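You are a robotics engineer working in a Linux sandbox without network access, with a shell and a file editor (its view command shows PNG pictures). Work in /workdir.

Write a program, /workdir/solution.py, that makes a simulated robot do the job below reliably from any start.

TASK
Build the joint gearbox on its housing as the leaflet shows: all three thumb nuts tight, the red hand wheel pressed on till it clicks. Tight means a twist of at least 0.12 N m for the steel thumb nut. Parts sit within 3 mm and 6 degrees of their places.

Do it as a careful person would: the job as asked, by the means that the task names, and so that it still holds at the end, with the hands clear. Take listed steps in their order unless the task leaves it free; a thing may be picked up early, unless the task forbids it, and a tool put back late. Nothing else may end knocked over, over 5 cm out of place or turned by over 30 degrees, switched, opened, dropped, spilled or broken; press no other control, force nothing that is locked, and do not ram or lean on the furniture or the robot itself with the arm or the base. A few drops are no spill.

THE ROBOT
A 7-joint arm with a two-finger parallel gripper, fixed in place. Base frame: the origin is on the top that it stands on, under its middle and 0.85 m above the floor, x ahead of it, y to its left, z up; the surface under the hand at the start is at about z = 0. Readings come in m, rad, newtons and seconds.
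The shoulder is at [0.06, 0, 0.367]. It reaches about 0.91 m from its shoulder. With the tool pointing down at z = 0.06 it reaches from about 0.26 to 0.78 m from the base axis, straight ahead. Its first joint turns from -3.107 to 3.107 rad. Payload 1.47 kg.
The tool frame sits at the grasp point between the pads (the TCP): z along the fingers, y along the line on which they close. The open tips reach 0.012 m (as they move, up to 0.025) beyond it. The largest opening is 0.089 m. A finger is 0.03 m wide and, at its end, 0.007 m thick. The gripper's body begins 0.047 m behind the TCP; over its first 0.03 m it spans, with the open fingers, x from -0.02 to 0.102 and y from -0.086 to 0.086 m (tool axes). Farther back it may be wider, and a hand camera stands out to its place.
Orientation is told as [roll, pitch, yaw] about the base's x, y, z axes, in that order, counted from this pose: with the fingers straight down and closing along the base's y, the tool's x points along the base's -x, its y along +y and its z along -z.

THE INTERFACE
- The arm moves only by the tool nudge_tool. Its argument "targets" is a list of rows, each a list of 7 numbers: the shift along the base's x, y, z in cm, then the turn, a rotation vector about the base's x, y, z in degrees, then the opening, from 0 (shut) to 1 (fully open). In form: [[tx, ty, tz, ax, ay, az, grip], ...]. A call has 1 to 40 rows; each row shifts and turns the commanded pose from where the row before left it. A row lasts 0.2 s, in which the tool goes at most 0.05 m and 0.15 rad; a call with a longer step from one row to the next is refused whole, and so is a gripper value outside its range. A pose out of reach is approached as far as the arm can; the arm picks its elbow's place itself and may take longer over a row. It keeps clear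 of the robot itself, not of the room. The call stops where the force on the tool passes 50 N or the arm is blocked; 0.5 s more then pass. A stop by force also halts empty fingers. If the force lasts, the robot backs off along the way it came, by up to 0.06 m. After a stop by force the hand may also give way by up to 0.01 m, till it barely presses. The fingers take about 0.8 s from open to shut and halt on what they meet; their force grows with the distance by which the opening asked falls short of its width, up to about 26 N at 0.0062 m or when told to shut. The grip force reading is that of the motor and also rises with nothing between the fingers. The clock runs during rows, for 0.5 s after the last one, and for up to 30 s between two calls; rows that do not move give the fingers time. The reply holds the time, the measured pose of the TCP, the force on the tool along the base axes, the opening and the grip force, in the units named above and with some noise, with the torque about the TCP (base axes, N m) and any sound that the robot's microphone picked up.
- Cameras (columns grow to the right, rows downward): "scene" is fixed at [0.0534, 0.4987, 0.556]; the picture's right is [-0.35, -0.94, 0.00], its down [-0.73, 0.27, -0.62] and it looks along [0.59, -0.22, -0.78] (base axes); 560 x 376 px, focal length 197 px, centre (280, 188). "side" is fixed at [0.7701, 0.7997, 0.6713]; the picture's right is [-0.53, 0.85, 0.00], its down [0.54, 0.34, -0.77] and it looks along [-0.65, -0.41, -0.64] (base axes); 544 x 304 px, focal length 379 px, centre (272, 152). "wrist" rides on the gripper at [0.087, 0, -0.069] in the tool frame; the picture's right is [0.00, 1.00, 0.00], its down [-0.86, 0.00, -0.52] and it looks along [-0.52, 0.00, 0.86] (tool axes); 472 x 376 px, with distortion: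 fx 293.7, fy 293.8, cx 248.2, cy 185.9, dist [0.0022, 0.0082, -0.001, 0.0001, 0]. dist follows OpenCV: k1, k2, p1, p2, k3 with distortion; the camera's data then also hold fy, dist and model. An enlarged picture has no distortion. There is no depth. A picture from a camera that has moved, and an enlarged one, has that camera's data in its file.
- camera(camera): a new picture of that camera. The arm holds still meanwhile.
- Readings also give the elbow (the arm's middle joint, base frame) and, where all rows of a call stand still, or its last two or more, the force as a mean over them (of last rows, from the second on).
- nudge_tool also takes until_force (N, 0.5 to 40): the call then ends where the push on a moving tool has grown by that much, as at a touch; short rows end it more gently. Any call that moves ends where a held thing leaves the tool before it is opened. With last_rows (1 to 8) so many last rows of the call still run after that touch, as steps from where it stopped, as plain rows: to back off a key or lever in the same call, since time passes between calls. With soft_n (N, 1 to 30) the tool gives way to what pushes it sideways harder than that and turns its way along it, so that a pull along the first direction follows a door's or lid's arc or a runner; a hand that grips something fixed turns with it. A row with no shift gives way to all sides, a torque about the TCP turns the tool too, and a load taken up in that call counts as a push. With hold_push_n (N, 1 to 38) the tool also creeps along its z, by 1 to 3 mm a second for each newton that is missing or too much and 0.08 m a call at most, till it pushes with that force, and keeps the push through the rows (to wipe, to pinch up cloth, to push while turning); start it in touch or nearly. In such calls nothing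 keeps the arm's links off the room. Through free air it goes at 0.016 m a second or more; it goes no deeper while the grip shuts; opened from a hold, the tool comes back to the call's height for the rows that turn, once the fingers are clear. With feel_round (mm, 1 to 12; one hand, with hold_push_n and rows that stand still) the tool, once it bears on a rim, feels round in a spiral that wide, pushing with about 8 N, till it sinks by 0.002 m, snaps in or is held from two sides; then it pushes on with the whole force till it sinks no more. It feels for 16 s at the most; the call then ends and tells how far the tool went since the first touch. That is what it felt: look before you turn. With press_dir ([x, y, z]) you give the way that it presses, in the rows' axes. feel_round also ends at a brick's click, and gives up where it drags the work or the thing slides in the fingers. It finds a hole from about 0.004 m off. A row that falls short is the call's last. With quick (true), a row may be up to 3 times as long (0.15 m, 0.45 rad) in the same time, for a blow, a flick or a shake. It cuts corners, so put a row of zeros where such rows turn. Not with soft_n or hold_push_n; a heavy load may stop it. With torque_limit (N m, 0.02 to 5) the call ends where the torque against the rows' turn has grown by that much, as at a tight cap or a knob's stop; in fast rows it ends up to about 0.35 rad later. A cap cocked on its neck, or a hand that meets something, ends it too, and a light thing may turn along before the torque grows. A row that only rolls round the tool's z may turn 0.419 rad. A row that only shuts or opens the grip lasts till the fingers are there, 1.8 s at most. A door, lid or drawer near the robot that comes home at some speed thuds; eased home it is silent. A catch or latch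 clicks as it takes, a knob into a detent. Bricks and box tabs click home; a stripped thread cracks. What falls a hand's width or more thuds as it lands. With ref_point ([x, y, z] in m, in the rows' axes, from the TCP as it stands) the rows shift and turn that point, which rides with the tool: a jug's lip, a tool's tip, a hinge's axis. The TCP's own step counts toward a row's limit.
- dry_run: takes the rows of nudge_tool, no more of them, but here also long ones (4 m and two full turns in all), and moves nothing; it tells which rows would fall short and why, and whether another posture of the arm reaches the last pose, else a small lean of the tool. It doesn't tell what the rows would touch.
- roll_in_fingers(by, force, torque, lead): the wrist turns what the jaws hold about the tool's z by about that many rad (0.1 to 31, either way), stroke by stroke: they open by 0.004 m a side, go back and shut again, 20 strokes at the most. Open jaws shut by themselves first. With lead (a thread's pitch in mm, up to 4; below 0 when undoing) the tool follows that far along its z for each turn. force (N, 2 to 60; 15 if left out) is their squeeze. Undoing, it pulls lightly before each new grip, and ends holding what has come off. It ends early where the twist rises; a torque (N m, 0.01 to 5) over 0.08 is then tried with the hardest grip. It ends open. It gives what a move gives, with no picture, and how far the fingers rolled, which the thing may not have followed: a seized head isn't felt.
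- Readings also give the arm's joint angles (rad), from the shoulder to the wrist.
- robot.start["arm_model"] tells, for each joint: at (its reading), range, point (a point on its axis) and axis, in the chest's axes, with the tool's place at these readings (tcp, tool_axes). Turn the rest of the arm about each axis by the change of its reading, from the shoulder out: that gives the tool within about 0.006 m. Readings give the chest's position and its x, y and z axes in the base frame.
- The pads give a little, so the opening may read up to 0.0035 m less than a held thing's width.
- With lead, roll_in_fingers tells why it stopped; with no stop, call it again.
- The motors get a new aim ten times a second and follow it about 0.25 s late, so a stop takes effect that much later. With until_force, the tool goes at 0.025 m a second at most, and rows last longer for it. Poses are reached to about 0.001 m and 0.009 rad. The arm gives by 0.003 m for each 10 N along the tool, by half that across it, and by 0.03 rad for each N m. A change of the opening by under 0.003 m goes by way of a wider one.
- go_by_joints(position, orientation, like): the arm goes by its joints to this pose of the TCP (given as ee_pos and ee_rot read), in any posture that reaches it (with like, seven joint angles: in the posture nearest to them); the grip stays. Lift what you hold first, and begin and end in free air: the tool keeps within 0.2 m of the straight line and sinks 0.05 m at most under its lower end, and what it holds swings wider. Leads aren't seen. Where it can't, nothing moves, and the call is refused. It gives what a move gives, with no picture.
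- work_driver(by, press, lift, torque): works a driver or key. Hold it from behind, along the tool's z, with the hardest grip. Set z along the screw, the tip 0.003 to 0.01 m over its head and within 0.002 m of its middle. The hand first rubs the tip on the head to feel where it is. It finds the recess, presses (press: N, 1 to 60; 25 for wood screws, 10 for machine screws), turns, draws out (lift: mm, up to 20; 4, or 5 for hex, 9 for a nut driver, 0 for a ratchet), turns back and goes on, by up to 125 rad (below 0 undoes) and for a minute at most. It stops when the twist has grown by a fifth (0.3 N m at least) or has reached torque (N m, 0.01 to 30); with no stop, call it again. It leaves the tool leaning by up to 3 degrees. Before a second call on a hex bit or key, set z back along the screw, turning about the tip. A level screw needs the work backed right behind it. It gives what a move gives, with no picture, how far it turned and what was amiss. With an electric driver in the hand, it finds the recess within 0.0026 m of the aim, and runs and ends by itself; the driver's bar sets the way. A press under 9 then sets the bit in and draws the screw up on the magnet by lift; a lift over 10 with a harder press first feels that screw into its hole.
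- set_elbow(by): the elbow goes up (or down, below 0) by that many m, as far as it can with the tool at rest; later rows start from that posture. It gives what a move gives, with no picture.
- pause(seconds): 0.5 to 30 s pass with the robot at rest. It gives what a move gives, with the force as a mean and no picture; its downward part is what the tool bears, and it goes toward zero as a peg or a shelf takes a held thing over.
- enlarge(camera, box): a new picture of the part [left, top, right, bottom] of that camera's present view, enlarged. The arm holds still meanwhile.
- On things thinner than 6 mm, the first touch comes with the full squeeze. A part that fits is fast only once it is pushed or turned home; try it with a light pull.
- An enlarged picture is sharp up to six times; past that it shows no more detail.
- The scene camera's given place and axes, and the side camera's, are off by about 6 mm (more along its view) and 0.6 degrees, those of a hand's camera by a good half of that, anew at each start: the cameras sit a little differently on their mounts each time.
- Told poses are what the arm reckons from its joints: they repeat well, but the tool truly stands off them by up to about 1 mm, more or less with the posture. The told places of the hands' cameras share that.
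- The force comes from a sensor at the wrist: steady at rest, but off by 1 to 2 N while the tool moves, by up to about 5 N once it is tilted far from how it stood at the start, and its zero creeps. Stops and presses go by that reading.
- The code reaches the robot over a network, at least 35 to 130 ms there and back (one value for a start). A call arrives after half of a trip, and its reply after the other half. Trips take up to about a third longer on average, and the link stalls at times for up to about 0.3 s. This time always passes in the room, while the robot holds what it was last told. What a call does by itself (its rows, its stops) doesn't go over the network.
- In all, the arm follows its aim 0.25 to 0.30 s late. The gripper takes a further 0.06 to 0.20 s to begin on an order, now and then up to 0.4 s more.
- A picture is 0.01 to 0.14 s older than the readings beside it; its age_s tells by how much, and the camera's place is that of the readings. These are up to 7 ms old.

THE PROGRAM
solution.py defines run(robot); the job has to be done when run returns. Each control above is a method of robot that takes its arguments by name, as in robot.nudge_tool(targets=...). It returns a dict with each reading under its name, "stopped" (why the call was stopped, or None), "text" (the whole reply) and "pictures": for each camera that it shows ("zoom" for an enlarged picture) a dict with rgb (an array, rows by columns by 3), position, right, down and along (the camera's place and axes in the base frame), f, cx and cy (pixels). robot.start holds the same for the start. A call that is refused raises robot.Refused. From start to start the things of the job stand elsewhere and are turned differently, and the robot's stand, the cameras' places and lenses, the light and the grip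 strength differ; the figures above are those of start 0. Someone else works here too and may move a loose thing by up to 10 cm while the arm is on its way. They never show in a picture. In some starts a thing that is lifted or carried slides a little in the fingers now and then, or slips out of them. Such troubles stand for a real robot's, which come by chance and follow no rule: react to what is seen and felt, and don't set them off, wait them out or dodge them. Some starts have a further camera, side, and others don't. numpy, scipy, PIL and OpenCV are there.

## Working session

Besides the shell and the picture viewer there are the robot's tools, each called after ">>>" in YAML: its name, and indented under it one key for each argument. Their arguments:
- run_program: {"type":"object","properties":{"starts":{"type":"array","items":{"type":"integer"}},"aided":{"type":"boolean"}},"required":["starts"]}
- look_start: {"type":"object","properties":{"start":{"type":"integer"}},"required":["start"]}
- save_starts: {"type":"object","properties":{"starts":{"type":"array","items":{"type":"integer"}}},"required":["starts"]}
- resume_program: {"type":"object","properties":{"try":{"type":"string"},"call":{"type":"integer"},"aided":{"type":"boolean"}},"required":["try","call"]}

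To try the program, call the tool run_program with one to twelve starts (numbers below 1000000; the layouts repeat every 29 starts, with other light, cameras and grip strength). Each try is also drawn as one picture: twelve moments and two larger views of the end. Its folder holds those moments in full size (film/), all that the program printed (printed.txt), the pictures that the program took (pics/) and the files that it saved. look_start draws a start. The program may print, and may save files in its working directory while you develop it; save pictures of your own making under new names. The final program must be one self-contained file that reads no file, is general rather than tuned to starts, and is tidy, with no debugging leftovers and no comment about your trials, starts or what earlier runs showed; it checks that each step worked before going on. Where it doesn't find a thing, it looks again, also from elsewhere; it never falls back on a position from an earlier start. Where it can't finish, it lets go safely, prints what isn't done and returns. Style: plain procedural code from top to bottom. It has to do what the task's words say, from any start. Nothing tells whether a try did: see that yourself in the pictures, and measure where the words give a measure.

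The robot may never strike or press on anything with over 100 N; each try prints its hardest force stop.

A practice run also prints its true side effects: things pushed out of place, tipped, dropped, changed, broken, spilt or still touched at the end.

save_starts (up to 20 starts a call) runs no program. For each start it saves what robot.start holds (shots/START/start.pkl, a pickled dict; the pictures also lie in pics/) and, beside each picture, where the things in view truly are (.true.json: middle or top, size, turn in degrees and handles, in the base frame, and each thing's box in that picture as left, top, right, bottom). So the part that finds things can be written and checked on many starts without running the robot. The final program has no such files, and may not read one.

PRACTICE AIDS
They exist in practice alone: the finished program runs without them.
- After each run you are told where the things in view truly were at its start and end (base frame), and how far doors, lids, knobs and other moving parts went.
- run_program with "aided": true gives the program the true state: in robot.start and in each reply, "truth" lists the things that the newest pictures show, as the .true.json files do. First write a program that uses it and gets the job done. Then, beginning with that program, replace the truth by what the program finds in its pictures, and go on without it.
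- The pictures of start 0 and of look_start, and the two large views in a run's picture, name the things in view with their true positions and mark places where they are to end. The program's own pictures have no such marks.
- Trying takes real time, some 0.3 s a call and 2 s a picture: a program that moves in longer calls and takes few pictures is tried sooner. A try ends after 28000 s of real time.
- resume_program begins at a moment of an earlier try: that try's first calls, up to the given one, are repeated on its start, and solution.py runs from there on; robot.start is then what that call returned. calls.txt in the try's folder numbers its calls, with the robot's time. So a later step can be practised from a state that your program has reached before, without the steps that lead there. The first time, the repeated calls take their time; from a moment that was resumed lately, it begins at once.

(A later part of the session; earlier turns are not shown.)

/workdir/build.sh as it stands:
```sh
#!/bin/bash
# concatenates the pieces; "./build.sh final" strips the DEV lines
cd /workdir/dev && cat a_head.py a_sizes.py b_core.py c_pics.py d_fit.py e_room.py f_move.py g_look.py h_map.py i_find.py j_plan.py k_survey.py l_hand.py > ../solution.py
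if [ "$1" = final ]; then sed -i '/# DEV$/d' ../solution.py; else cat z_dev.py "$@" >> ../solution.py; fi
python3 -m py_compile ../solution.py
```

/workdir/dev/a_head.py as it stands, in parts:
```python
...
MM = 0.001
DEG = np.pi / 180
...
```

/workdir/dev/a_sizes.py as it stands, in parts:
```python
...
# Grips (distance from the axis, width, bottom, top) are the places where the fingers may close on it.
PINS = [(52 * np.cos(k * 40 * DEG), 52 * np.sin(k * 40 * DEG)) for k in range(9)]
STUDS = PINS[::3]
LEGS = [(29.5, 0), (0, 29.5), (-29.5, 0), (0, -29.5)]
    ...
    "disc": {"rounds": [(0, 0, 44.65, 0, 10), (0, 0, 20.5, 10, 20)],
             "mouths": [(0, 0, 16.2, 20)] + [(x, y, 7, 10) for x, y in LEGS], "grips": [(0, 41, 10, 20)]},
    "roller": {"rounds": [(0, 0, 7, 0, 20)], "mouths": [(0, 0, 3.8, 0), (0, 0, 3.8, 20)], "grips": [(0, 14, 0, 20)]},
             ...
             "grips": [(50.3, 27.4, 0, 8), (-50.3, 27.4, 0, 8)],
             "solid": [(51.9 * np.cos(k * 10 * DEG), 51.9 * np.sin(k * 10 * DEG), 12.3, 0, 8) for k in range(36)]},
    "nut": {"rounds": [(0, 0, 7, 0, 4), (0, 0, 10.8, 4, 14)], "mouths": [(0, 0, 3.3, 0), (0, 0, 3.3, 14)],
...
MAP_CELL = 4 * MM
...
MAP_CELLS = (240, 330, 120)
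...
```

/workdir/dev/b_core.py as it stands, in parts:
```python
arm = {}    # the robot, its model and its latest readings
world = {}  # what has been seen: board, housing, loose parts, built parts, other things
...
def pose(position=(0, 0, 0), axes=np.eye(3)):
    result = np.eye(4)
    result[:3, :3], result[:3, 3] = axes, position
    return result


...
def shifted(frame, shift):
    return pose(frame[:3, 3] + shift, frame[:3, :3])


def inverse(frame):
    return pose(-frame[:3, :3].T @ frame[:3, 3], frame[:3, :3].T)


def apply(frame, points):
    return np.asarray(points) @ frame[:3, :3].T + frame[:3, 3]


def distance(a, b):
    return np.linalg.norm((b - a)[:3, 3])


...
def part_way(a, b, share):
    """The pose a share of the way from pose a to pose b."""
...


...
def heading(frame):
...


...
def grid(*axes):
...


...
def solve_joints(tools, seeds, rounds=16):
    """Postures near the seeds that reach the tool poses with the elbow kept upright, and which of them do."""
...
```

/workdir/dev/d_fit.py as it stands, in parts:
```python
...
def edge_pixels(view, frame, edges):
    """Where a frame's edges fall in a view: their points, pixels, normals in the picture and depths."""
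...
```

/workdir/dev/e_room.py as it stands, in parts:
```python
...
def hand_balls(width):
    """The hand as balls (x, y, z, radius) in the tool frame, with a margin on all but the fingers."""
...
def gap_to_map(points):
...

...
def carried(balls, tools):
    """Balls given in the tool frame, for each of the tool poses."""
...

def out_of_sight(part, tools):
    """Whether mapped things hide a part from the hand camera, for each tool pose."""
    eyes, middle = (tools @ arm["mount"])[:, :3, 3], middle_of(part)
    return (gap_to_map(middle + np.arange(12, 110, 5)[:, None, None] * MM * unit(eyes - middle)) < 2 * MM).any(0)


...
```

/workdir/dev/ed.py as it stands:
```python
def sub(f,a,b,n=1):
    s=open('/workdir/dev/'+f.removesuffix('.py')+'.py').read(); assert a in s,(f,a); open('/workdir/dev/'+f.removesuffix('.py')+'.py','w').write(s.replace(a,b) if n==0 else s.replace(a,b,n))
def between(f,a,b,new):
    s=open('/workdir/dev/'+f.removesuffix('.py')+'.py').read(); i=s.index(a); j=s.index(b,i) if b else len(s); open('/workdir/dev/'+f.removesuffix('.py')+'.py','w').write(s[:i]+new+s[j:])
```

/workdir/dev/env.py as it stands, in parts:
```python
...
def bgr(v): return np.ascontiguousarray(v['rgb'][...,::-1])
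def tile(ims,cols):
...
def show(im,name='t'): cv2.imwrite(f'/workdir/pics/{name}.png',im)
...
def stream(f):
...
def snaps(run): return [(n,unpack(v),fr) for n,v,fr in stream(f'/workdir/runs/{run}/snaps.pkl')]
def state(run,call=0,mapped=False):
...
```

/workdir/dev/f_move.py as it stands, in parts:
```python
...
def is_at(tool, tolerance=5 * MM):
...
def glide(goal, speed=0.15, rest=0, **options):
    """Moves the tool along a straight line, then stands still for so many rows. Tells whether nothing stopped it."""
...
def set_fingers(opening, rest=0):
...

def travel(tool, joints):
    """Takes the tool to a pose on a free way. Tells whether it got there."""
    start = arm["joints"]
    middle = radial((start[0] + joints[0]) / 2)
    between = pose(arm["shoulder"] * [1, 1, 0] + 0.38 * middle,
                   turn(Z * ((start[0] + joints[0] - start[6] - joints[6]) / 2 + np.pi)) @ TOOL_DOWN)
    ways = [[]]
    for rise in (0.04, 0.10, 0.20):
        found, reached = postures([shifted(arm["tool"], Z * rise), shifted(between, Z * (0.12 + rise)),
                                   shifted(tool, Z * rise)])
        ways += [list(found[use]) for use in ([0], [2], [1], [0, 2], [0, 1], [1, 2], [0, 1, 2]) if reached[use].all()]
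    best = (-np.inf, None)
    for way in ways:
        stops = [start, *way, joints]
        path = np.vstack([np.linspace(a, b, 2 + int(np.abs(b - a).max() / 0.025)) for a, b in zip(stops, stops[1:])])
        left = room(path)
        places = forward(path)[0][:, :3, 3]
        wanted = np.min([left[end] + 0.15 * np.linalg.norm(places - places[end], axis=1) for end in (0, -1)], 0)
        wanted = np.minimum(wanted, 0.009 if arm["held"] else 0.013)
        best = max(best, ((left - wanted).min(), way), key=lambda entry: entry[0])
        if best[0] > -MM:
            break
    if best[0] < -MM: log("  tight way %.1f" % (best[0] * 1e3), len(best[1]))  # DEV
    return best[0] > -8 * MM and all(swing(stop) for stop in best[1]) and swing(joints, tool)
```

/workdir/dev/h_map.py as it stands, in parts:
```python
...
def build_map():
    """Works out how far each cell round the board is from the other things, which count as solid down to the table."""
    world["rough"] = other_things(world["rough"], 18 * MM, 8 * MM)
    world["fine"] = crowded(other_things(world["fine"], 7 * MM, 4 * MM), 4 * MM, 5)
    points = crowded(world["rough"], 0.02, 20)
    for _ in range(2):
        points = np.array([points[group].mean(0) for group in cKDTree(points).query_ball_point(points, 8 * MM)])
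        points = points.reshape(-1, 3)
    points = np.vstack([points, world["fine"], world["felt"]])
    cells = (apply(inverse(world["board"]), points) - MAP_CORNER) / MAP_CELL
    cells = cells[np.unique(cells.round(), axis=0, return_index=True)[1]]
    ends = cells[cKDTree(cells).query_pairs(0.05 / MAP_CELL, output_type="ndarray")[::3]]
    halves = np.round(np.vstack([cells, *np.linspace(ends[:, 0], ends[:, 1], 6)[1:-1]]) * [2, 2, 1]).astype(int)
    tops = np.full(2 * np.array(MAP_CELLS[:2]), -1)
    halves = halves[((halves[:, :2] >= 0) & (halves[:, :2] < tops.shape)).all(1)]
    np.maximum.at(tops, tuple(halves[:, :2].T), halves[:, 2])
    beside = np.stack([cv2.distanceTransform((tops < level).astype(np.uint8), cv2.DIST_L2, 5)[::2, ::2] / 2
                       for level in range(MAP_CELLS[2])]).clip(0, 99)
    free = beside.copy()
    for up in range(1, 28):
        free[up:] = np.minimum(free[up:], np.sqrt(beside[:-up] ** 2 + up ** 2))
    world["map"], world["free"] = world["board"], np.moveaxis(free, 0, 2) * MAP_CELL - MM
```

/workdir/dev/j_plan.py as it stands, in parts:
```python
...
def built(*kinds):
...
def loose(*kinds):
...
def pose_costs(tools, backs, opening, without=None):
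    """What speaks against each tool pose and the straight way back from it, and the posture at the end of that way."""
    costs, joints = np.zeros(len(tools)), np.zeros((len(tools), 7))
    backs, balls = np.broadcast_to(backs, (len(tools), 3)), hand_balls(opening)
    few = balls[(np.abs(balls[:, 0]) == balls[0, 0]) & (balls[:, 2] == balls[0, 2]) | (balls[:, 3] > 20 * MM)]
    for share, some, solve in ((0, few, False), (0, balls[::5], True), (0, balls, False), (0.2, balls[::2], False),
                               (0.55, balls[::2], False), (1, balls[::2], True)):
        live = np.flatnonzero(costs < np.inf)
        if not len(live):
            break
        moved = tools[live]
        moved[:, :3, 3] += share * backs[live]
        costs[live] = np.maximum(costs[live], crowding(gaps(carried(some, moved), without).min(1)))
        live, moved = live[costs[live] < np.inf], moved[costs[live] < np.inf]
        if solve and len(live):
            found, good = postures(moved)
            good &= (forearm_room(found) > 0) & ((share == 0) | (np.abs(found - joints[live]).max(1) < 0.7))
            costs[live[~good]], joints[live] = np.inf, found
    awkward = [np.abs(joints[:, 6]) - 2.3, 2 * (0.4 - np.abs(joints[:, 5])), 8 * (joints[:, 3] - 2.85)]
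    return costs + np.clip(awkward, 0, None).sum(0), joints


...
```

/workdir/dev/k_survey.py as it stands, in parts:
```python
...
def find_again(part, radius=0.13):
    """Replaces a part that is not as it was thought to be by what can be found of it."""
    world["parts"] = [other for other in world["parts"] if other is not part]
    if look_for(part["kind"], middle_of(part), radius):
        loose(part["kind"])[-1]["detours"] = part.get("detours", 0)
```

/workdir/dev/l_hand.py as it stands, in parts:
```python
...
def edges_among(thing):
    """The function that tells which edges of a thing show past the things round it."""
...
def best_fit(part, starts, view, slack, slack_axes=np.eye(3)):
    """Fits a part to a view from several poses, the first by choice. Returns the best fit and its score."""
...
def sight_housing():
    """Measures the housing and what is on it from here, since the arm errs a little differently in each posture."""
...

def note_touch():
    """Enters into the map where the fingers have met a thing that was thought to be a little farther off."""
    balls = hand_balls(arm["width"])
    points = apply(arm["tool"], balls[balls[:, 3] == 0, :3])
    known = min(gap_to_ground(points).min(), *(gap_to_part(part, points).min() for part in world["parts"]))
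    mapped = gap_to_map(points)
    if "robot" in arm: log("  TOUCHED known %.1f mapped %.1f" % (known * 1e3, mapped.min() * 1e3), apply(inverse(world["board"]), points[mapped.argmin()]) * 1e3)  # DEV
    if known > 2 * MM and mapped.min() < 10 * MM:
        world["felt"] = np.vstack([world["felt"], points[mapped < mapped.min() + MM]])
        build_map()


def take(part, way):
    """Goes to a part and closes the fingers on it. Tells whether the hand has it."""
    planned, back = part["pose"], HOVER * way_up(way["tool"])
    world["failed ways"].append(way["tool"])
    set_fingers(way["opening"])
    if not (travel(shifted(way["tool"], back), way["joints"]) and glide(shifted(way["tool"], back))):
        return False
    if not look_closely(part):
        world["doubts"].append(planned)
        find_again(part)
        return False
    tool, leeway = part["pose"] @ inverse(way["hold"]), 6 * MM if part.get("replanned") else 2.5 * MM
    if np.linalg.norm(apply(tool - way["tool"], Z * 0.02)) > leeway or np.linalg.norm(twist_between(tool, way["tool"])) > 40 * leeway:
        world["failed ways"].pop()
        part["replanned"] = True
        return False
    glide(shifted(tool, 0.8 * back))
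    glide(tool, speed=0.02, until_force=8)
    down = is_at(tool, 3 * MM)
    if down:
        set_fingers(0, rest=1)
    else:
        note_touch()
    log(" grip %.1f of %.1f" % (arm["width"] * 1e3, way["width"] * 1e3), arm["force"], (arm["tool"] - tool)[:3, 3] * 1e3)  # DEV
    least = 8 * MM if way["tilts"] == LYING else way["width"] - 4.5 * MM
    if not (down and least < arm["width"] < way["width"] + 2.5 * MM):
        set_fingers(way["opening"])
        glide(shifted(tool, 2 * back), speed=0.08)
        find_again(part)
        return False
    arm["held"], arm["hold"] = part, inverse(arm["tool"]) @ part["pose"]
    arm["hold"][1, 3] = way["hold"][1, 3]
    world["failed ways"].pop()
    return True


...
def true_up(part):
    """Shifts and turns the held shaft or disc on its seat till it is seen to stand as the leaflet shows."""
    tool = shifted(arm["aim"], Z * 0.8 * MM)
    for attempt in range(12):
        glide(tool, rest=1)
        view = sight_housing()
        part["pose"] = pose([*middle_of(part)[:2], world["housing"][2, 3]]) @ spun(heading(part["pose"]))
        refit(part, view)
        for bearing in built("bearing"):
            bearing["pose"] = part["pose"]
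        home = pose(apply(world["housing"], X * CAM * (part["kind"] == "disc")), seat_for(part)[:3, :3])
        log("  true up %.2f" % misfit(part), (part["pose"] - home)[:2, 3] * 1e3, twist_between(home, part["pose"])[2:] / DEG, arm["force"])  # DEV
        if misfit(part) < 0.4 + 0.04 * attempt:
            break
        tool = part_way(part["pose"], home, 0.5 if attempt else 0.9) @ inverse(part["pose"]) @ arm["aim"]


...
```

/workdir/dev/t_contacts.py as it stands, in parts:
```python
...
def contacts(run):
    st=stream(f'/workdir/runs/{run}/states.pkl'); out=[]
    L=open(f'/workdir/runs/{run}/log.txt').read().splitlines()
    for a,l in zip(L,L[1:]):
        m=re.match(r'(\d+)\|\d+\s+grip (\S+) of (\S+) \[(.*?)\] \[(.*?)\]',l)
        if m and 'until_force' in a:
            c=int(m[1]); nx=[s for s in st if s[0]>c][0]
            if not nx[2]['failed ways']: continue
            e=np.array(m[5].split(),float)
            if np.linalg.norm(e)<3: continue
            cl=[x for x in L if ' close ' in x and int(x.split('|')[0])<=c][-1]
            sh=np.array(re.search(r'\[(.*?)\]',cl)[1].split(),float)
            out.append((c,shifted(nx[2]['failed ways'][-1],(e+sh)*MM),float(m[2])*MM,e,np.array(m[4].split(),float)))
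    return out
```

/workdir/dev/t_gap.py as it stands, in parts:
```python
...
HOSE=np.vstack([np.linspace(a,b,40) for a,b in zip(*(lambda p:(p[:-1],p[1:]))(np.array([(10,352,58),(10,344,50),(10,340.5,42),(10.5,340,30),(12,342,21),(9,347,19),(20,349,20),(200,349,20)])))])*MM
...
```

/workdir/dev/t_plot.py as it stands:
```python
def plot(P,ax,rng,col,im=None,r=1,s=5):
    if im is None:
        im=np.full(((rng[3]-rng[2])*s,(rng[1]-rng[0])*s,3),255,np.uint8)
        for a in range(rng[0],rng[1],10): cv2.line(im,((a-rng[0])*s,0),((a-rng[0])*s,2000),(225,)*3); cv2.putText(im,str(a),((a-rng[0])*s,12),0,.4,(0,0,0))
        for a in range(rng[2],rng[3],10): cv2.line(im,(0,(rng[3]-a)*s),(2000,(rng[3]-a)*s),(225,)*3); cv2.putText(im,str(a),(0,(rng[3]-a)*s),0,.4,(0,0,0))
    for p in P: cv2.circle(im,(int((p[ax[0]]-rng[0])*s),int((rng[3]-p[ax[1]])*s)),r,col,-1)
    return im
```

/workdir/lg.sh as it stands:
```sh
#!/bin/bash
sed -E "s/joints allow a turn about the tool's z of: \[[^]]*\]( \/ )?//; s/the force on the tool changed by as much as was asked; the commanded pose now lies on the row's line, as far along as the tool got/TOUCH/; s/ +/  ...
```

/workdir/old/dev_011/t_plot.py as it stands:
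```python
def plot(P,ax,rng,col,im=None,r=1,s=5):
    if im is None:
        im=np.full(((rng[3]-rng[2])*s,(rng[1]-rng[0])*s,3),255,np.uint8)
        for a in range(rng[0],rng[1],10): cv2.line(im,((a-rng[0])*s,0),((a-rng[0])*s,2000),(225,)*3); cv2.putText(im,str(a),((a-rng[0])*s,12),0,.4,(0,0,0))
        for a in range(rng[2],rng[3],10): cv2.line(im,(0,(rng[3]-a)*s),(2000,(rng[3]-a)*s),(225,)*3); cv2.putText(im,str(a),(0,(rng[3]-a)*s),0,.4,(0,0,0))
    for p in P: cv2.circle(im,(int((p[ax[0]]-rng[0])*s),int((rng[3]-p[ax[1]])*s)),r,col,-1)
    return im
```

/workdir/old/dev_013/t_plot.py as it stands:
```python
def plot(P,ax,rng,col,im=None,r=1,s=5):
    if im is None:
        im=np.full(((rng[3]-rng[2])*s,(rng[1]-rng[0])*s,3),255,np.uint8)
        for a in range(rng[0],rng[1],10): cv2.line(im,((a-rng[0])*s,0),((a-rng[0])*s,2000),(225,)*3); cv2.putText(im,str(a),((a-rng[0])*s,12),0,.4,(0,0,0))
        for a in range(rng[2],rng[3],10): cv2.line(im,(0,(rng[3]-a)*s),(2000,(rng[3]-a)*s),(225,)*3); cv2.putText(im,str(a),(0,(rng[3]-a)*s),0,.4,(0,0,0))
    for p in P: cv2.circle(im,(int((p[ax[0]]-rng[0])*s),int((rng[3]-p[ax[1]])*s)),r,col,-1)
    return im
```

```bash
cd /workdir
cat > /tmp/a.py <<'EOF'
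exec(open('/workdir/dev/env.py').read())
for n,t in ((63,-3),(65,-1),(70,1),(79,0),(85,-13),(86,-3),(74,-2),(68,0),(81,7),(61,-9),(64,6),(69,2)):
    st=stream(f'/workdir/runs/013_start{n}/states.pkl'); o=[]
    for c,tag,w,a in st:
        s=[p for p in w['parts'] if p['kind']=='shaft' and p['built']]
        if s: o.append('%s%.0f'%(tag[:2] if tag!='roller' else '',heading(inverse(w['housing'])@s[0]['pose'])/DEG))
    print(n,'true',t,':',*o[:24])
EOF
python3 /tmp/a.py; for a in "69 349" "74 556" "68 666"; do set -- $a; grep -A4 -E "^$2\|[0-9]+ (ROLLER|NUT)" runs/013_start$1/log.txt | ./lg.sh | cut -c1-200; done
```

```text
63 true -3 : be-0 di3 3 3 3 3 3 3 3 3 3 3 3 3 3 ri3 nu3 nu3 nu3 fl3 wh3 en3
65 true -1 : be1 be1 di1 di1 1 1 1 1 1 1 1 1 1 1 ri1 nu1 nu1 nu1 nu1 nu1 nu1 nu1 fl1 wh1
70 true 1 : be4 be4 di0 di0 0 0 0 0 0 0 0 0 0 0 0 0 0 0 ri0 nu0 nu0 nu0 fl0 wh0
79 true 0 : be-1 di-5 -5 -5 -5 -5 -5 -5 -5 -5 -5 -5 ri-5 nu-5 nu-5 nu-5 fl-5 fl-5 wh-5 en-5
85 true -13 : be1 di0 di0 0 0 0 0 0 0 0 0 0 ri0 nu0 nu0 nu0 fl0 wh0 en0
86 true -3 : be0 be0 di0 0 0 0 0 0 0 0 0 0 0 0 0 ri0 nu0 nu0 nu0 nu0 fl0 wh0 en0
74 true -2 : be0 di-4 -3 -3 -3 -3 -3 -3 -3 -3 di-3 di-3 -3 -3 ri-3 nu-3 nu-3 nu-3 nu-3 fl-3 wh-3 wh-3 en-3
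68 true 0 : be2 di1 di1 1 1 1 1 1 1 1 di1 1 1 1 ri1 nu1 nu1 nu1 nu1 nu1 nu1 fl1 wh1 en1
81 true 7 : be3 di2 2 2 2 2 2 2 2 2 2 ri2 nu2 nu2 nu2 nu2 fl2 wh2 en2
61 true -9 : be4 di4 4 4 4 4 4 4 4 4 4 ri4 nu4 nu4 nu4 fl4 wh4 en4
64 true 6 : be2 di2 di2 2 2 2 2 2 2 2 2 2 2 2 2 2 2 2 2 2 2 en2
69 true 2 : be1 di2 2 2 2 2 2 2 2 2 2 2 2 2 2 2 2 2 2 2 2 en2
349|1191 ROLLER [-155.85 347.65 10. ] tilt 0 lean 0 slant 0 cost 0.8
353|1197 close roller 0.97 0.85 [ 0.03 -0.42 -0. ] [0. 0. 0.]
355|1200 send {until_force: 8} err [-0.38 0.61 9.27] F [ 0. -0.2 0.4] w 20.8 stopped in row 8: TOUCH
355|1200 TOUCHED known 2.8 mapped 33.8 [-153.5 384.55 46.62]
355|1200 grip 20.8 of 14.0 [ 0. -0.2 0.4] [-0.38 0.61 9.27]
556|2153 NUT [-55.7 380.06 7. ] tilt 0 lean 7 slant 8 cost 1.2
562|2166 close nut 0.90 0.85 [ 0.25 -0.83 -0. ] [ 0. -0. -0.]
564|2170 send {until_force: 8} err [1.8 0.17 6.74] F [-0.5 -0.4 0.4] w 28.8 stopped in row 7: TOUCH
564|2170 TOUCHED known 2.0 mapped 15.8 [-36.29 358.47 17.38]
564|2170 grip 28.8 of 21.6 [-0.5 -0.4 0.4] [1.8 0.17 6.74]
666|2675 NUT [-136.9 346.27 7. ] tilt 0 lean 0 slant 0 cost 0.2
667|2677 send {} err [-2. 1.3 0.4] F [ 0.17 0.15 -0.32] w 28.8 
670|2682 close nut 0.89 0.78 [ 0.56 -0.49 -0. ] [ 0. -0. 0.]
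672|2686 send {until_force: 8} err [ 0.37 1.43 13.27] F [ 0.1 0.3 -0.2] w 28.8 stopped in row 8: TOUCH
672|2686 TOUCHED known 3.0 mapped 29.0 [-141.85 387.24 49.87]
```

```bash
cd /workdir && cat > /tmp/a.py <<'EOF'
exec(open('/workdir/dev/t_contacts.py').read()); exec(open('/workdir/dev/t_plot.py').read())
ims=[]
for run,call in (('013_start69',355),('013_start74',564),('013_start68',672)):
    c,tool,w,e,F=[x for x in contacts(run) if x[0]==call][0]; state(run,call,True); B=inverse(world['board'])
    b=carried(hand_balls(w),tool[None])[0]; g=gap_to_map(b[:,:3])-b[:,3]; k=g.argmin(); print(run,'gap',g[k]*1e3,hand_balls(w)[k]*1e3,apply(B,b[k,:3])*1e3,'tip z',(b[:,2]-b[:,3]).min()*1e3, 'x',(B@tool)[:3,0])
    P=apply(B,world['rough'])*1e3; H=apply(B,b[:,:3])*1e3; rng=(-270,40,240,540)
    im=plot(P,(0,1),rng,(0,0,0),s=2); plot(P[P[:,2]>70],(0,1),rng,(255,0,0),im,s=2)
    for h,r in zip(H,b[:,3]): cv2.circle(im,(int((h[0]-rng[0])*2),int((rng[3]-h[1])*2)),int(r*2e3),(0,0,255),1)
    ims.append(im)
show(tile(ims,3))
EOF
python3 /tmp/a.py
```

```text
Traceback (most recent call last):
  File "/tmp/a.py", line 4, in <module>
    c,tool,w,e,F=[x for x in contacts(run) if x[0]==call][0]; state(run,call,True); B=inverse(world['board'])
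                 ~~~~~~~~~~~~~~~~~~~~~~~~~~~~~~~~~~~~~~~~^^^
IndexError: list index out of range
```

View /workdir/pics/t.png

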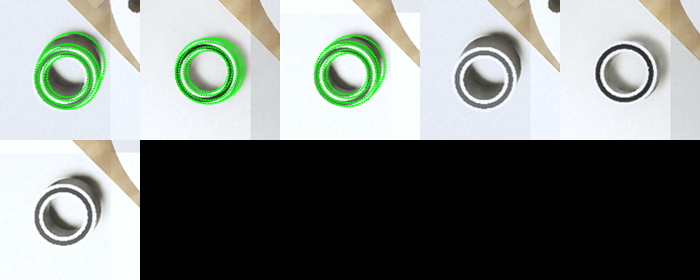

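```bash
cd /workdir && sed -i "s/if m and 'until_force' in a:/if m and ('until_force' in a or 'TOUCHED' in a):/" dev/t_contacts.py; rm pics/t.png; python3 /tmp/a.py
```

```text
013_start69 gap 12.476020812988281 [  0.    -38.34  -46.499  19.   ] [-137.033  381.039   84.694] tip z 13.25237307039895 x [ 0.866 -0.5    0.   ]
013_start74 gap 10.585858806967735 [  0.    41.74 -46.71  19.  ] [-61.082 422.787  83.408] tip z 10.656976631453208 x [-0.991 -0.    -0.131]
013_start68 gap 14.926650881767273 [  0.   -41.74 -46.71  19.  ] [-125.164  387.528   87.912] tip z 16.5072589221068 x [ 0.966 -0.259  0.   ]
```

View /workdir/pics/t.png

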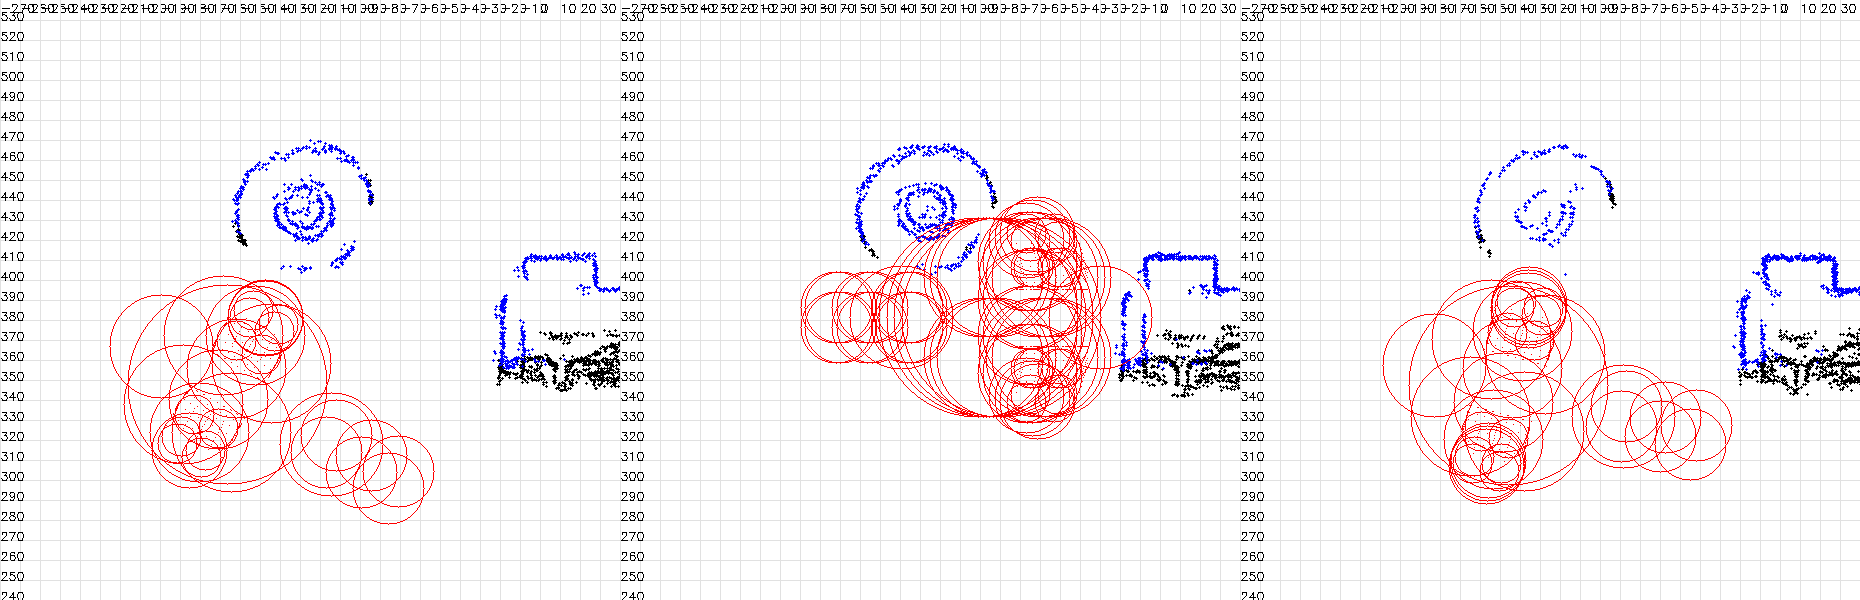

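```bash
cd /workdir
cat > /tmp/e.py <<'EOF'
exec(open('/workdir/dev/ed.py').read())
between('h_map','''    beside = np.stack([cv2.distanceTransform''',None,'''    for contour in cv2.findContours((tops >= 0).astype(np.uint8), cv2.RETR_EXTERNAL, cv2.CHAIN_APPROX_NONE)[0]:
        centre, radius = cv2.minEnclosingCircle(contour)  # of a tall, slim thing only a piece of the outline may show
        covered = np.linalg.norm(grid(*map(np.arange, tops.shape)) - centre[::-1], axis=-1) < radius + 4
        if radius * MAP_CELL / 2 < 0.06 < tops[covered].max() * MAP_CELL:
            tops[covered] = tops[covered].max()
    outside, inside = (np.stack([cv2.distanceTransform(((tops < level) == side).astype(np.uint8), cv2.DIST_L2, 5)
                                 for level in range(MAP_CELLS[2])])[:, ::2, ::2].clip(0, 200) / 2 for side in (1, 0))
    free = outside - (inside - 0.5).clip(0)
    for up in range(1, 28):
        free[up:] = np.minimum(free[up:], np.sqrt(outside[:-up] ** 2 + up ** 2))
    world["map"], world["free"] = world["board"], np.moveaxis(free, 0, 2) * MAP_CELL - MM
''')
sub('h_map','''        if radius * MAP_CELL / 2 < 0.06 < tops[covered].max() * MAP_CELL:
            tops[covered] = tops[covered].max()
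''','''        if radius * MAP_CELL / 2 < 0.06 < tops[tuple(contour[:, 0].T[::-1])].max() * MAP_CELL:
            tops[covered] = tops[covered].max()
''')
sub('j_plan','''    awkward = [np.abs(joints[:, 6]) - 2.3,''','''    placed = carried(balls[::3], tools[costs < np.inf])
    costs[costs < np.inf] += (1 - (gap_to_map(placed[..., :3]) - placed[..., 3]).min(1) / 0.035).clip(0)
    awkward = [np.abs(joints[:, 6]) - 2.3,''')
sub('l_hand','''    tool = shifted(arm["aim"], Z * 0.8 * MM)
    for attempt in range(12):
        glide(tool, rest=1)
        view = sight_housing()
''','''    for attempt in range(12):
        view = sight_housing()
''')
sub('l_hand','''        tool = part_way(part["pose"], home, 0.5 if attempt else 0.9) @ inverse(part["pose"]) @ arm["aim"]
''','''        glide(part_way(part["pose"], home, 0.5 if attempt else 0.9) @ inverse(part["pose"]) @ arm["aim"], rest=1)
''')
EOF
python3 /tmp/e.py; ./build.sh; cat > /tmp/a.py <<'EOF'
import sys; sys.argv=sys.argv[:1]
exec(open('/workdir/dev/t_gap.py').read()); exec(open('/workdir/dev/t_contacts.py').read()); exec(open('/workdir/dev/t_plot.py').read())
for run in ('013_start64','013_start69','013_start65','013_start86','011_start51'):
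    for c,tool,w,e,F in contacts(run):
        state(run,c); L=inverse(world['board'])@tool
        if L[0,3]<-0.04 or L[1,3]<0.28: continue
        b=carried(hand_balls(w),L[None])[0]; d,i=cKDTree(HOSE).query(b[:,:3]); d=d-b[:,3]-1.6*MM; k=d.argmin(); f=b[b[:,3]==0]
        print(run[4:],c,'hose gap %.1f at'%(d[k]*1e3),(HOSE[i[k]]*1e3).round(),'ymax',(f[f[:,1].argmax(),:3]*1e3).round(),'e',e.round(),'z',L[:3,2].round(2))
ims=[]
for run in ('013_start64','013_start69','013_start68'):
    state(run,0,True); B=inverse(world['board']); P=apply(B,world['fine'])*1e3; P=P[(P[:,1]>320)&(P[:,1]<362)&(P[:,0]<70)&(P[:,0]>-30)]
    if len(P): ims+=[plot(P,(0,1),(-30,70,320,370),(0,0,0)),plot(P,(1,2),(320,370,0,70),(0,0,0)),plot(P[P[:,1]<349],(0,2),(-30,70,0,70),(0,0,0))]
    else: ims.append(cv2.resize((world['free'][:,::-1,10].T[:130,50:]<0).astype(np.uint8)*255,None,fx=2.5,fy=2.5))
show(tile(ims,3))
EOF
python3 /tmp/a.py
```

```text
start64 394 hose gap 3.2 at [ 10. 347.  53.] ymax [ 22. 351.  39.] e [ 0. -1. 26.] z [ 0.01  0.38 -0.92]
start64 431 hose gap -0.6 at [ 10. 341.  43.] ymax [ 21. 349.  23.] e [ 1. -0.  9.] z [ 0.    0.42 -0.91]
start64 468 hose gap 3.5 at [ 10. 344.  50.] ymax [ 21. 353.  43.] e [ 0. -0. 18.] z [ 0.01  0.8  -0.6 ]
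start64 503 hose gap 3.0 at [ 10. 347.  53.] ymax [ 22. 351.  39.] e [ 1.  0. 26.] z [ 0.    0.38 -0.92]
start64 539 hose gap 1.4 at [ 10. 340.  37.] ymax [ 21. 346.  21.] e [ 0. -1.  6.] z [ 0.01  0.49 -0.87]
start64 576 hose gap -0.9 at [ 10. 341.  44.] ymax [ 19. 348.  26.] e [-0. -1. 11.] z [ 0.    0.31 -0.95]
start64 612 hose gap 2.3 at [ 10. 348.  54.] ymax [ 21. 352.  41.] e [ 1. -0. 25.] z [ 0.    0.4  -0.92]
start64 649 hose gap 1.5 at [ 10. 350.  56.] ymax [ 27. 356.  43.] e [-0. -1. 26.] z [-0.    0.5  -0.87]
start64 687 hose gap 3.8 at [ 10. 343.  47.] ymax [ 21. 356.  46.] e [ 0.  0. 20.] z [ 0.01  0.81 -0.59]
start64 724 hose gap 3.8 at [ 10. 343.  48.] ymax [ 21. 351.  40.] e [ 0. -1. 16.] z [ 0.01  0.79 -0.61]
start69 409 hose gap 6.2 at [ 10. 347.  53.] ymax [ 25. 346.  53.] e [ 6.  1. 30.] z [-0.01  0.69 -0.72]
start69 451 hose gap 1.8 at [ 10. 340.  34.] ymax [ -4. 341.  68.] e [ 4. -1. 31.] z [-0. -0. -1.]
start69 488 hose gap -0.6 at [ 10. 340.  38.] ymax [-18. 347.  27.] e [-3. -0. 11.] z [ 0.01  0.52 -0.85]
start69 529 hose gap 7.4 at [ 10. 342.  46.] ymax [ -6. 350.  54.] e [11.  1. 33.] z [ 0.    0.68 -0.73]
start69 566 hose gap 4.6 at [ 10. 342.  44.] ymax [ -5. 342.  41.] e [13. -2. 29.] z [ 0.    0.22 -0.98]
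start69 606 hose gap 1.4 at [ 12. 342.  21.] ymax [-11. 344.  27.] e [ 3. -2. 10.] z [-0.25  0.16 -0.95]
start69 643 hose gap 4.6 at [ 10. 345.  51.] ymax [-10. 347.  55.] e [ 6. -1. 31.] z [ 0.01  0.75 -0.66]
start65 577 hose gap 0.5 at [ 10. 345.  51.] ymax [ 14. 344.  53.] e [ 0. -0. 27.] z [-0.    0.61 -0.79]
start65 613 hose gap 2.1 at [ 10. 346.  52.] ymax [ 15. 344.  55.] e [-1. -1. 35.] z [-0.    0.5  -0.87]
start65 651 hose gap -0.8 at [ 12. 342.  22.] ymax [ 45. 345.  23.] e [1. 1. 5.] z [-0.    0.38 -0.92]
start86 486 hose gap -0.1 at [ 10. 342.  45.] ymax [-16. 342.  46.] e [-0. -0. 25.] z [ 0.    0.5  -0.87]
start51 462 hose gap -0.4 at [145. 349.  20.] ymax [113. 350.  23.] e [ 1.  1. 10.] z [-0.    0.26 -0.97]
start51 498 hose gap -0.9 at [145. 349.  20.] ymax [138. 350.  20.] e [ 0. -0.  7.] z [-0.    0.38 -0.92]
start51 552 hose gap -1.0 at [ 75. 349.  20.] ymax [ 82. 350.  23.] e [ 1. -0. 10.] z [-0.    0.26 -0.97]
```

View /workdir/pics/t.png

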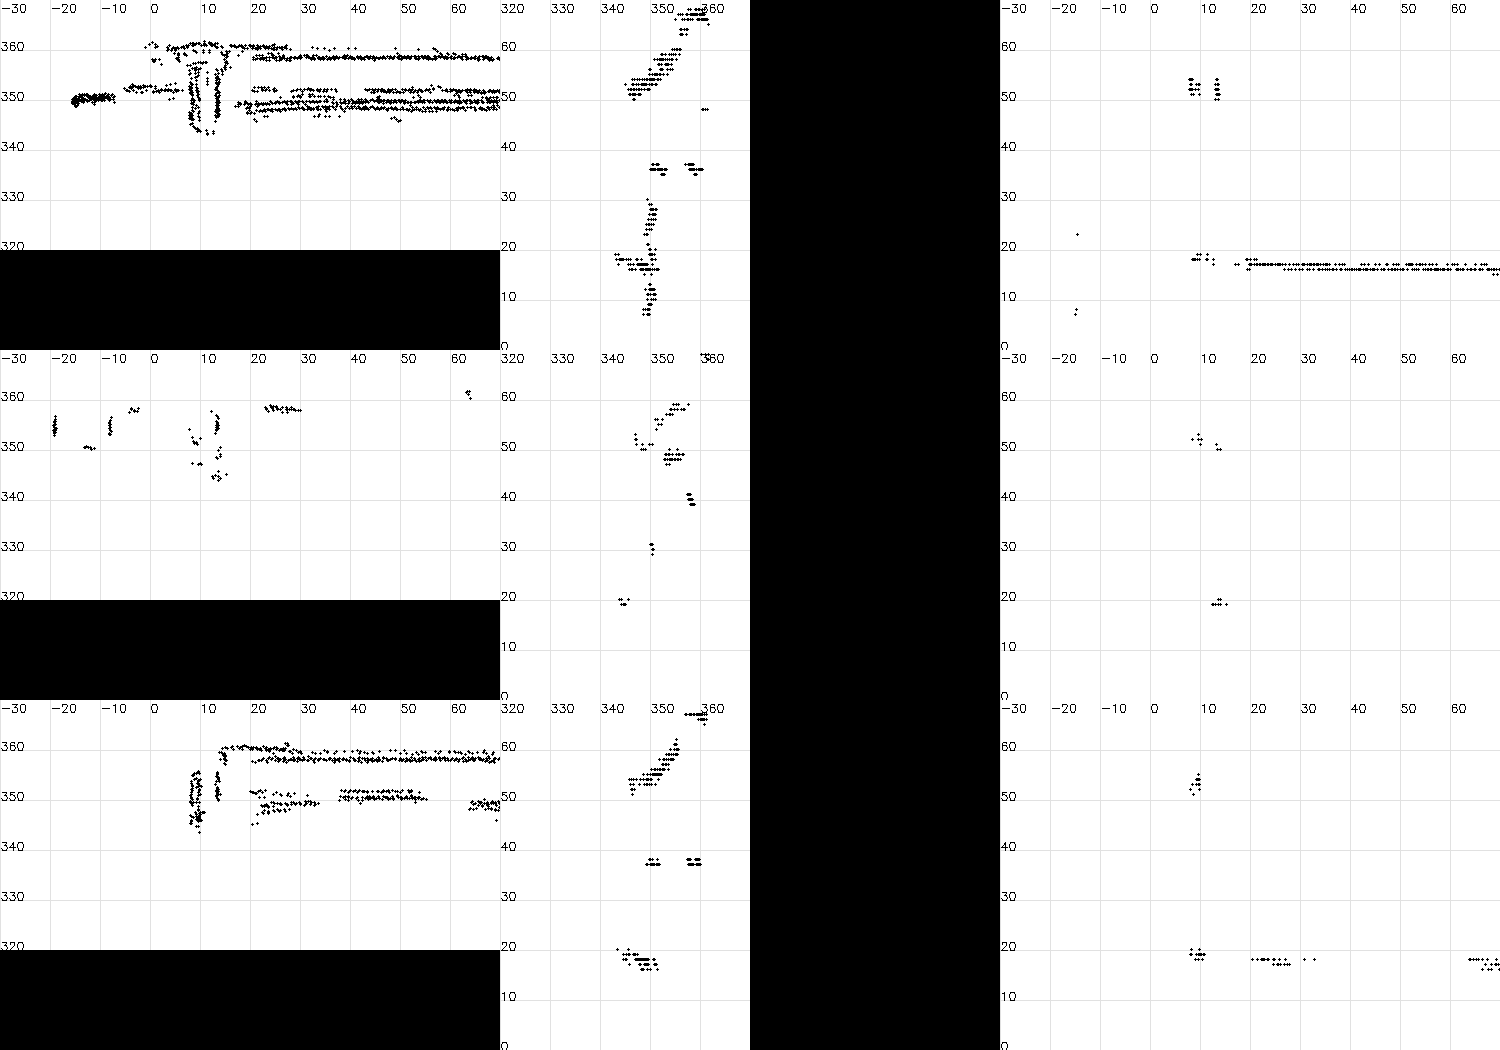

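```bash
cd /workdir && cat > /tmp/a.py <<'EOF'
exec(open('/workdir/dev/env.py').read())
ims=[]
for n,t in ((85,-13),(61,-9),(81,7),(64,6),(63,-3),(79,0),(69,2),(70,1)):
    run=f'013_start{n}'; o=[]
    for name,v,fr in snaps(run):
        if name.endswith('seat_bearing') or name.endswith('sight') and len(fr)==4 and int(name[1:5])%3==0:
            state(run,int(name[1:5])+2*name.endswith('ing')); 
            if not built('shaft'): continue
            p=built('shaft')[0]
            if len(fr)==4:
                for q,f in zip(built('shaft','bearing','disc'),fr[1:]): q['pose']=f
            f,s=best_fit(p,[p['pose']],v,[MM,MM,1e-6,1e-6,1e-6,10*DEG]); e=edges_among(p)(f,v)
            o.append('%s%.0f/%.2f/%d'%('B' if len(fr)==1 else '',heading(inverse(world['housing'])@f)/DEG,s,(e[:,2]<0.0125).sum()))
            if len(fr)==1 and len(ims)<3:
                im=cv2.resize(bgr(v),None,fx=1.4,fy=1.4,interpolation=cv2.INTER_CUBIC)
                for q in (edge_pixels(v,f,e)[1]+.5)*1.4-.5: cv2.circle(im,(int(q[0]*8),int(q[1]*8)),8,(0,255,0),-1,cv2.LINE_AA,3)
                ims.append(im)
    print(n,t,*o[:12])
show(tile(ims,3))
EOF
python3 /tmp/a.py
```

```text
85 -13 B-11/0.92/53 0/0.86/0 0/0.83/0 0/0.89/0 0/0.17/0 0/0.78/0 0/0.81/0 0/0.80/0 0/0.81/0 0/0.79/0 0/0.83/0 0/0.83/0
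61 -9 B7/0.70/25 5/0.74/0 4/0.71/0 5/0.75/0 5/0.78/0 5/0.53/0 5/0.23/0 4/0.77/0 4/0.76/0 4/0.58/0 4/0.13/0
81 7 B6/0.86/54 2/0.83/0 2/0.79/0 2/0.73/0 2/0.43/0 2/0.76/0 2/0.72/0 2/0.72/0 2/0.72/0 2/0.00/0 2/0.74/0 2/0.00/0
64 6 B7/0.91/51 2/0.76/0 2/0.00/0 2/0.00/0 2/0.83/0 2/0.82/0 2/0.00/0
63 -3 B-1/0.86/53 3/0.76/0 3/0.77/0 3/0.37/0 3/0.81/0 3/0.00/0 3/0.84/0 3/0.17/0 3/0.88/0 3/0.79/0 3/0.79/0 3/0.81/0
79 0 B-9/0.89/53 -5/0.77/0 -5/0.83/0 -5/0.72/0 -4/0.70/0 -5/0.81/0 -4/0.59/0 -5/0.69/0 -4/0.78/0 -5/0.74/0 -5/0.00/0 -4/0.72/0
69 2 B10/0.89/52 2/0.69/0 2/0.80/0 1/0.77/0 2/0.74/0 2/0.76/0 2/0.70/0 2/0.70/0
70 1 B1/0.85/53 0/0.73/0 0/0.70/0 0/0.82/0 0/0.72/0 0/0.76/0 0/0.17/0 0/0.77/0 0/0.79/0 0/0.01/0
```

View /workdir/pics/t.png

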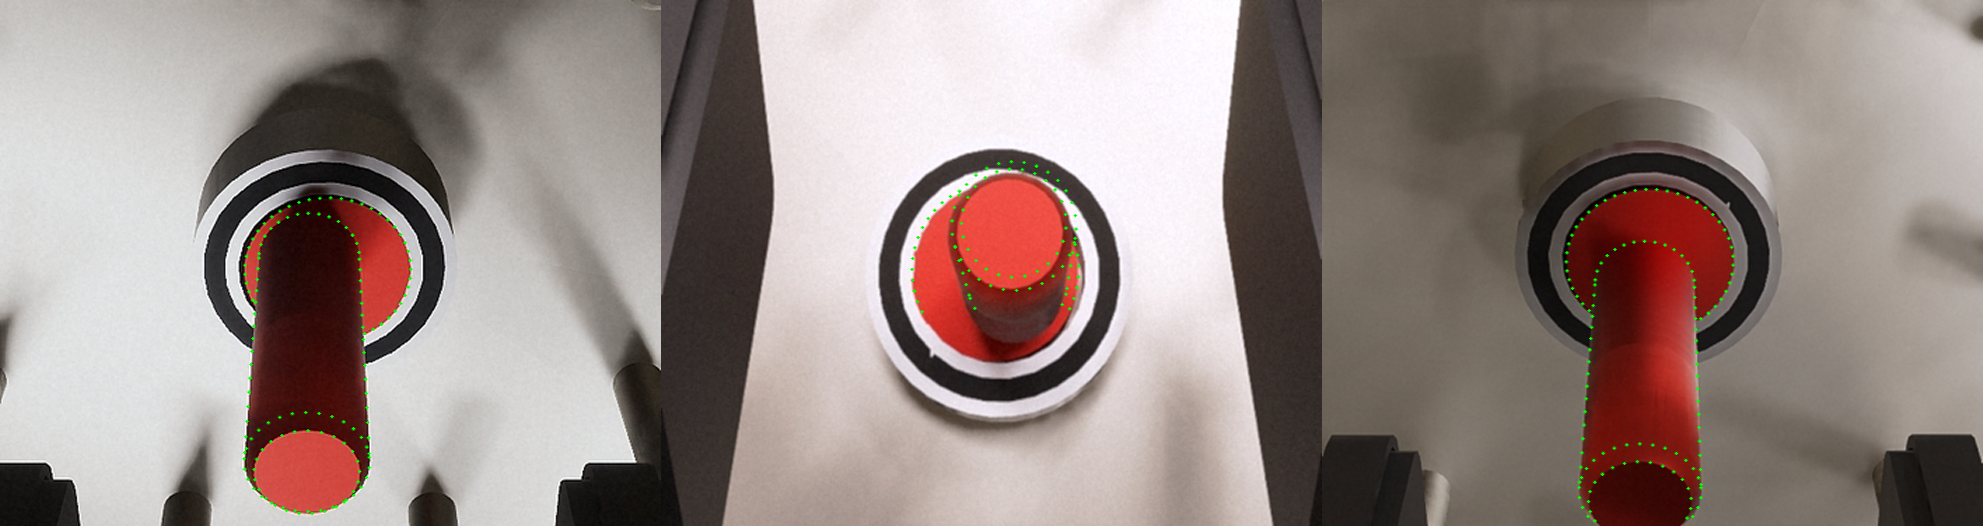

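```bash
cd /workdir && cat > /tmp/e.py <<'EOF'
exec(open('/workdir/dev/ed.py').read())
sub('a_sizes','''[(x, y, 7, 10) for x, y in LEGS], "grips": [(0, 41, 10, 20)]},''','''[(x, y, 7, 10) for x, y in LEGS], "grips": [(0, 41, 10, 20)],
             "solid": [(0, 0, 44.65, 0, 10)] + [(x, y, 2.4, 10, 20) for x, y in 18.2 * CIRCLE]},''')
sub('a_sizes','''[(51.9 * np.cos(k * 10 * DEG), 51.9 * np.sin(k * 10 * DEG), 12.3, 0, 8) for k in range(36)]''','''[(x, y, 12.3, 0, 8) for x, y in 51.9 * CIRCLE]''')
sub('a_sizes','''PINS = [(52 * np.cos(k * 40 * DEG), 52 * np.sin(k * 40 * DEG)) for k in range(9)]''','''# Where the hole in a shape matters, its solid is given by small rounds.
CIRCLE = np.array([(np.cos(k * 10 * DEG), np.sin(k * 10 * DEG)) for k in range(36)])
PINS = [(x, y) for x, y in 52 * CIRCLE[::4]]''')
sub('e_room','''def out_of_sight(part, tools):''','''def room_to_map(tools, width):
    """How far the hand is from the mapped things, for each tool pose."""
    balls = carried(hand_balls(width), tools)
    return (gap_to_map(balls[..., :3]) - balls[..., 3]).min(1)


def out_of_sight(part, tools):''')
sub('j_plan','''    placed = carried(balls[::3], tools[costs < np.inf])
    costs[costs < np.inf] += (1 - (gap_to_map(placed[..., :3]) - placed[..., 3]).min(1) / 0.035).clip(0)
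''','''    costs[costs < np.inf] += (1 - room_to_map(tools[costs < np.inf], opening) / 0.035).clip(0)
''')
s=open('/workdir/dev/l_hand.py').read(); i=s.index('def note_touch'); j=s.index('def take('); nt=s[i:j]; between('l_hand','def note_touch','def take(','')
sub('f_move','''def travel(tool, joints):
    """Takes the tool to a pose on a free way. Tells whether it got there."""
''',nt+'''def feel_to(tool, speed=0.02):
    """Moves the tool gently along a straight line, till it touches something. Tells whether it got to the pose."""
    if not glide(tool, speed, until_force=8):
        note_touch()
    return is_at(tool, 3 * MM)


def clear_above(tool):
    """A tool pose, raised as far as it takes for the hand to be well clear of the mapped things."""
    tools = np.array([shifted(tool, Z * rise) for rise in np.linspace(0, 0.09, 7)])
    return tools[np.minimum(room_to_map(tools, arm["width"]), 0.014).argmax()]


def swing_over(tool, joints):
    """Takes the tool to a pose in free air, on a way round the known things. Tells whether it got there."""
''')
open('/workdir/dev/f_move.py','a').write('''

def travel(tool, joints):
    """Takes the tool to a pose, straight up and down where mapped things are near. Tells whether it got there."""
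    risen, entry = clear_above(arm["aim"]), clear_above(tool)
    if distance(risen, arm["aim"]):
        glide(risen, speed=0.08)
    if not distance(entry, tool):
        return swing_over(tool, joints)
    return swing_over(entry, solve_joints(entry[None], [joints])[0][0]) and glide(entry) and feel_to(tool)
''')
sub('l_hand','''    glide(shifted(tool, 0.8 * back))
    glide(tool, speed=0.02, until_force=8)
    down = is_at(tool, 3 * MM)
    if down:
        set_fingers(0, rest=1)
    else:
        note_touch()
''','''    down = glide(shifted(tool, back)) and feel_to(tool)
    if down:
        set_fingers(0, rest=1)
''')
sub('l_hand','''        glide(shifted(tool, 2 * back), speed=0.08)
        find_again(part)
        return False
    arm["held"], arm["hold"]''','''        glide(shifted(tool, 2 * back), speed=0.08)
        part["misses"] = part.get("misses", 0) + 1
        find_again(part)
        return False
    arm["held"], arm["hold"]''')
sub('k_survey','''        loose(part["kind"])[-1]["detours"] = part.get("detours", 0)''','''        loose(part["kind"])[-1].update(detours=part.get("detours", 0), misses=part.get("misses", 0))''')
EOF
python3 /tmp/e.py; ./build.sh; sed -i "s/o.append('%s%.0f\/%.2f\/%d'%.*/o.append('%s%.0f'%('B' if len(fr)==1 else '',heading(inverse(world['housing'])@f)\/DEG)) if s>0.6 else 0/; s/%3==0/%1==0/; s/\*o\[:12\]/*o[:40]/" /tmp/a.py; python3 /tmp/a.py
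```

```text
85 -13 B-11 -4 -4 -8 -8 -6 -4 1 2 -7 -6 -7 -8 -6 -6 -5 -5 -7 -4 0 0 -6 -5 1 -9 -8 -4 -7
61 -9 B7 4 -1 -0 -2 -2 -0 -1 4 7 0 -1 -0 -1 2 0 4 -1 4 3 3 -3 3 -3 -3 4 -3 0 1 3 2
81 7 B6 -4 -5 -3 -2 -1 -0 -4 -4 -5 -4 2 -1 -1 -3 -3 -2 -3 -4 -6 -6 0 -7 2 -2 -6 -5 -5 2 -6 -8
64 6 B7 2 2 1 2 11 4 4 6 -0 -1 11 10
63 -3 B-1 -7 -7 -8 -7 -11 -5 -6 -9 -8 -2 -3 4 -1 -1 -9 -2 -1 -0 -5 -10 -7 -6 -3 -7 -1 -2 -4 -9
79 0 B-9 7 7 4 5 7 6 -23 -24 -31 6 6 6 5 6 -15 -15 -6 -9 8 7 7 4 4 8 -27 3 6 7 8 4
69 2 B10 -0 -2 -2 -2 -4 -4 -5 0 -6 -4 -5 -5 -4 -7 -3 -2
70 1 B1 -0 1 2 1 5 5 -0 -1 1 -0 -3 2 -0 -2 5 3 2 0 1 17 1 6 -0 -5 7 5 7 0
```

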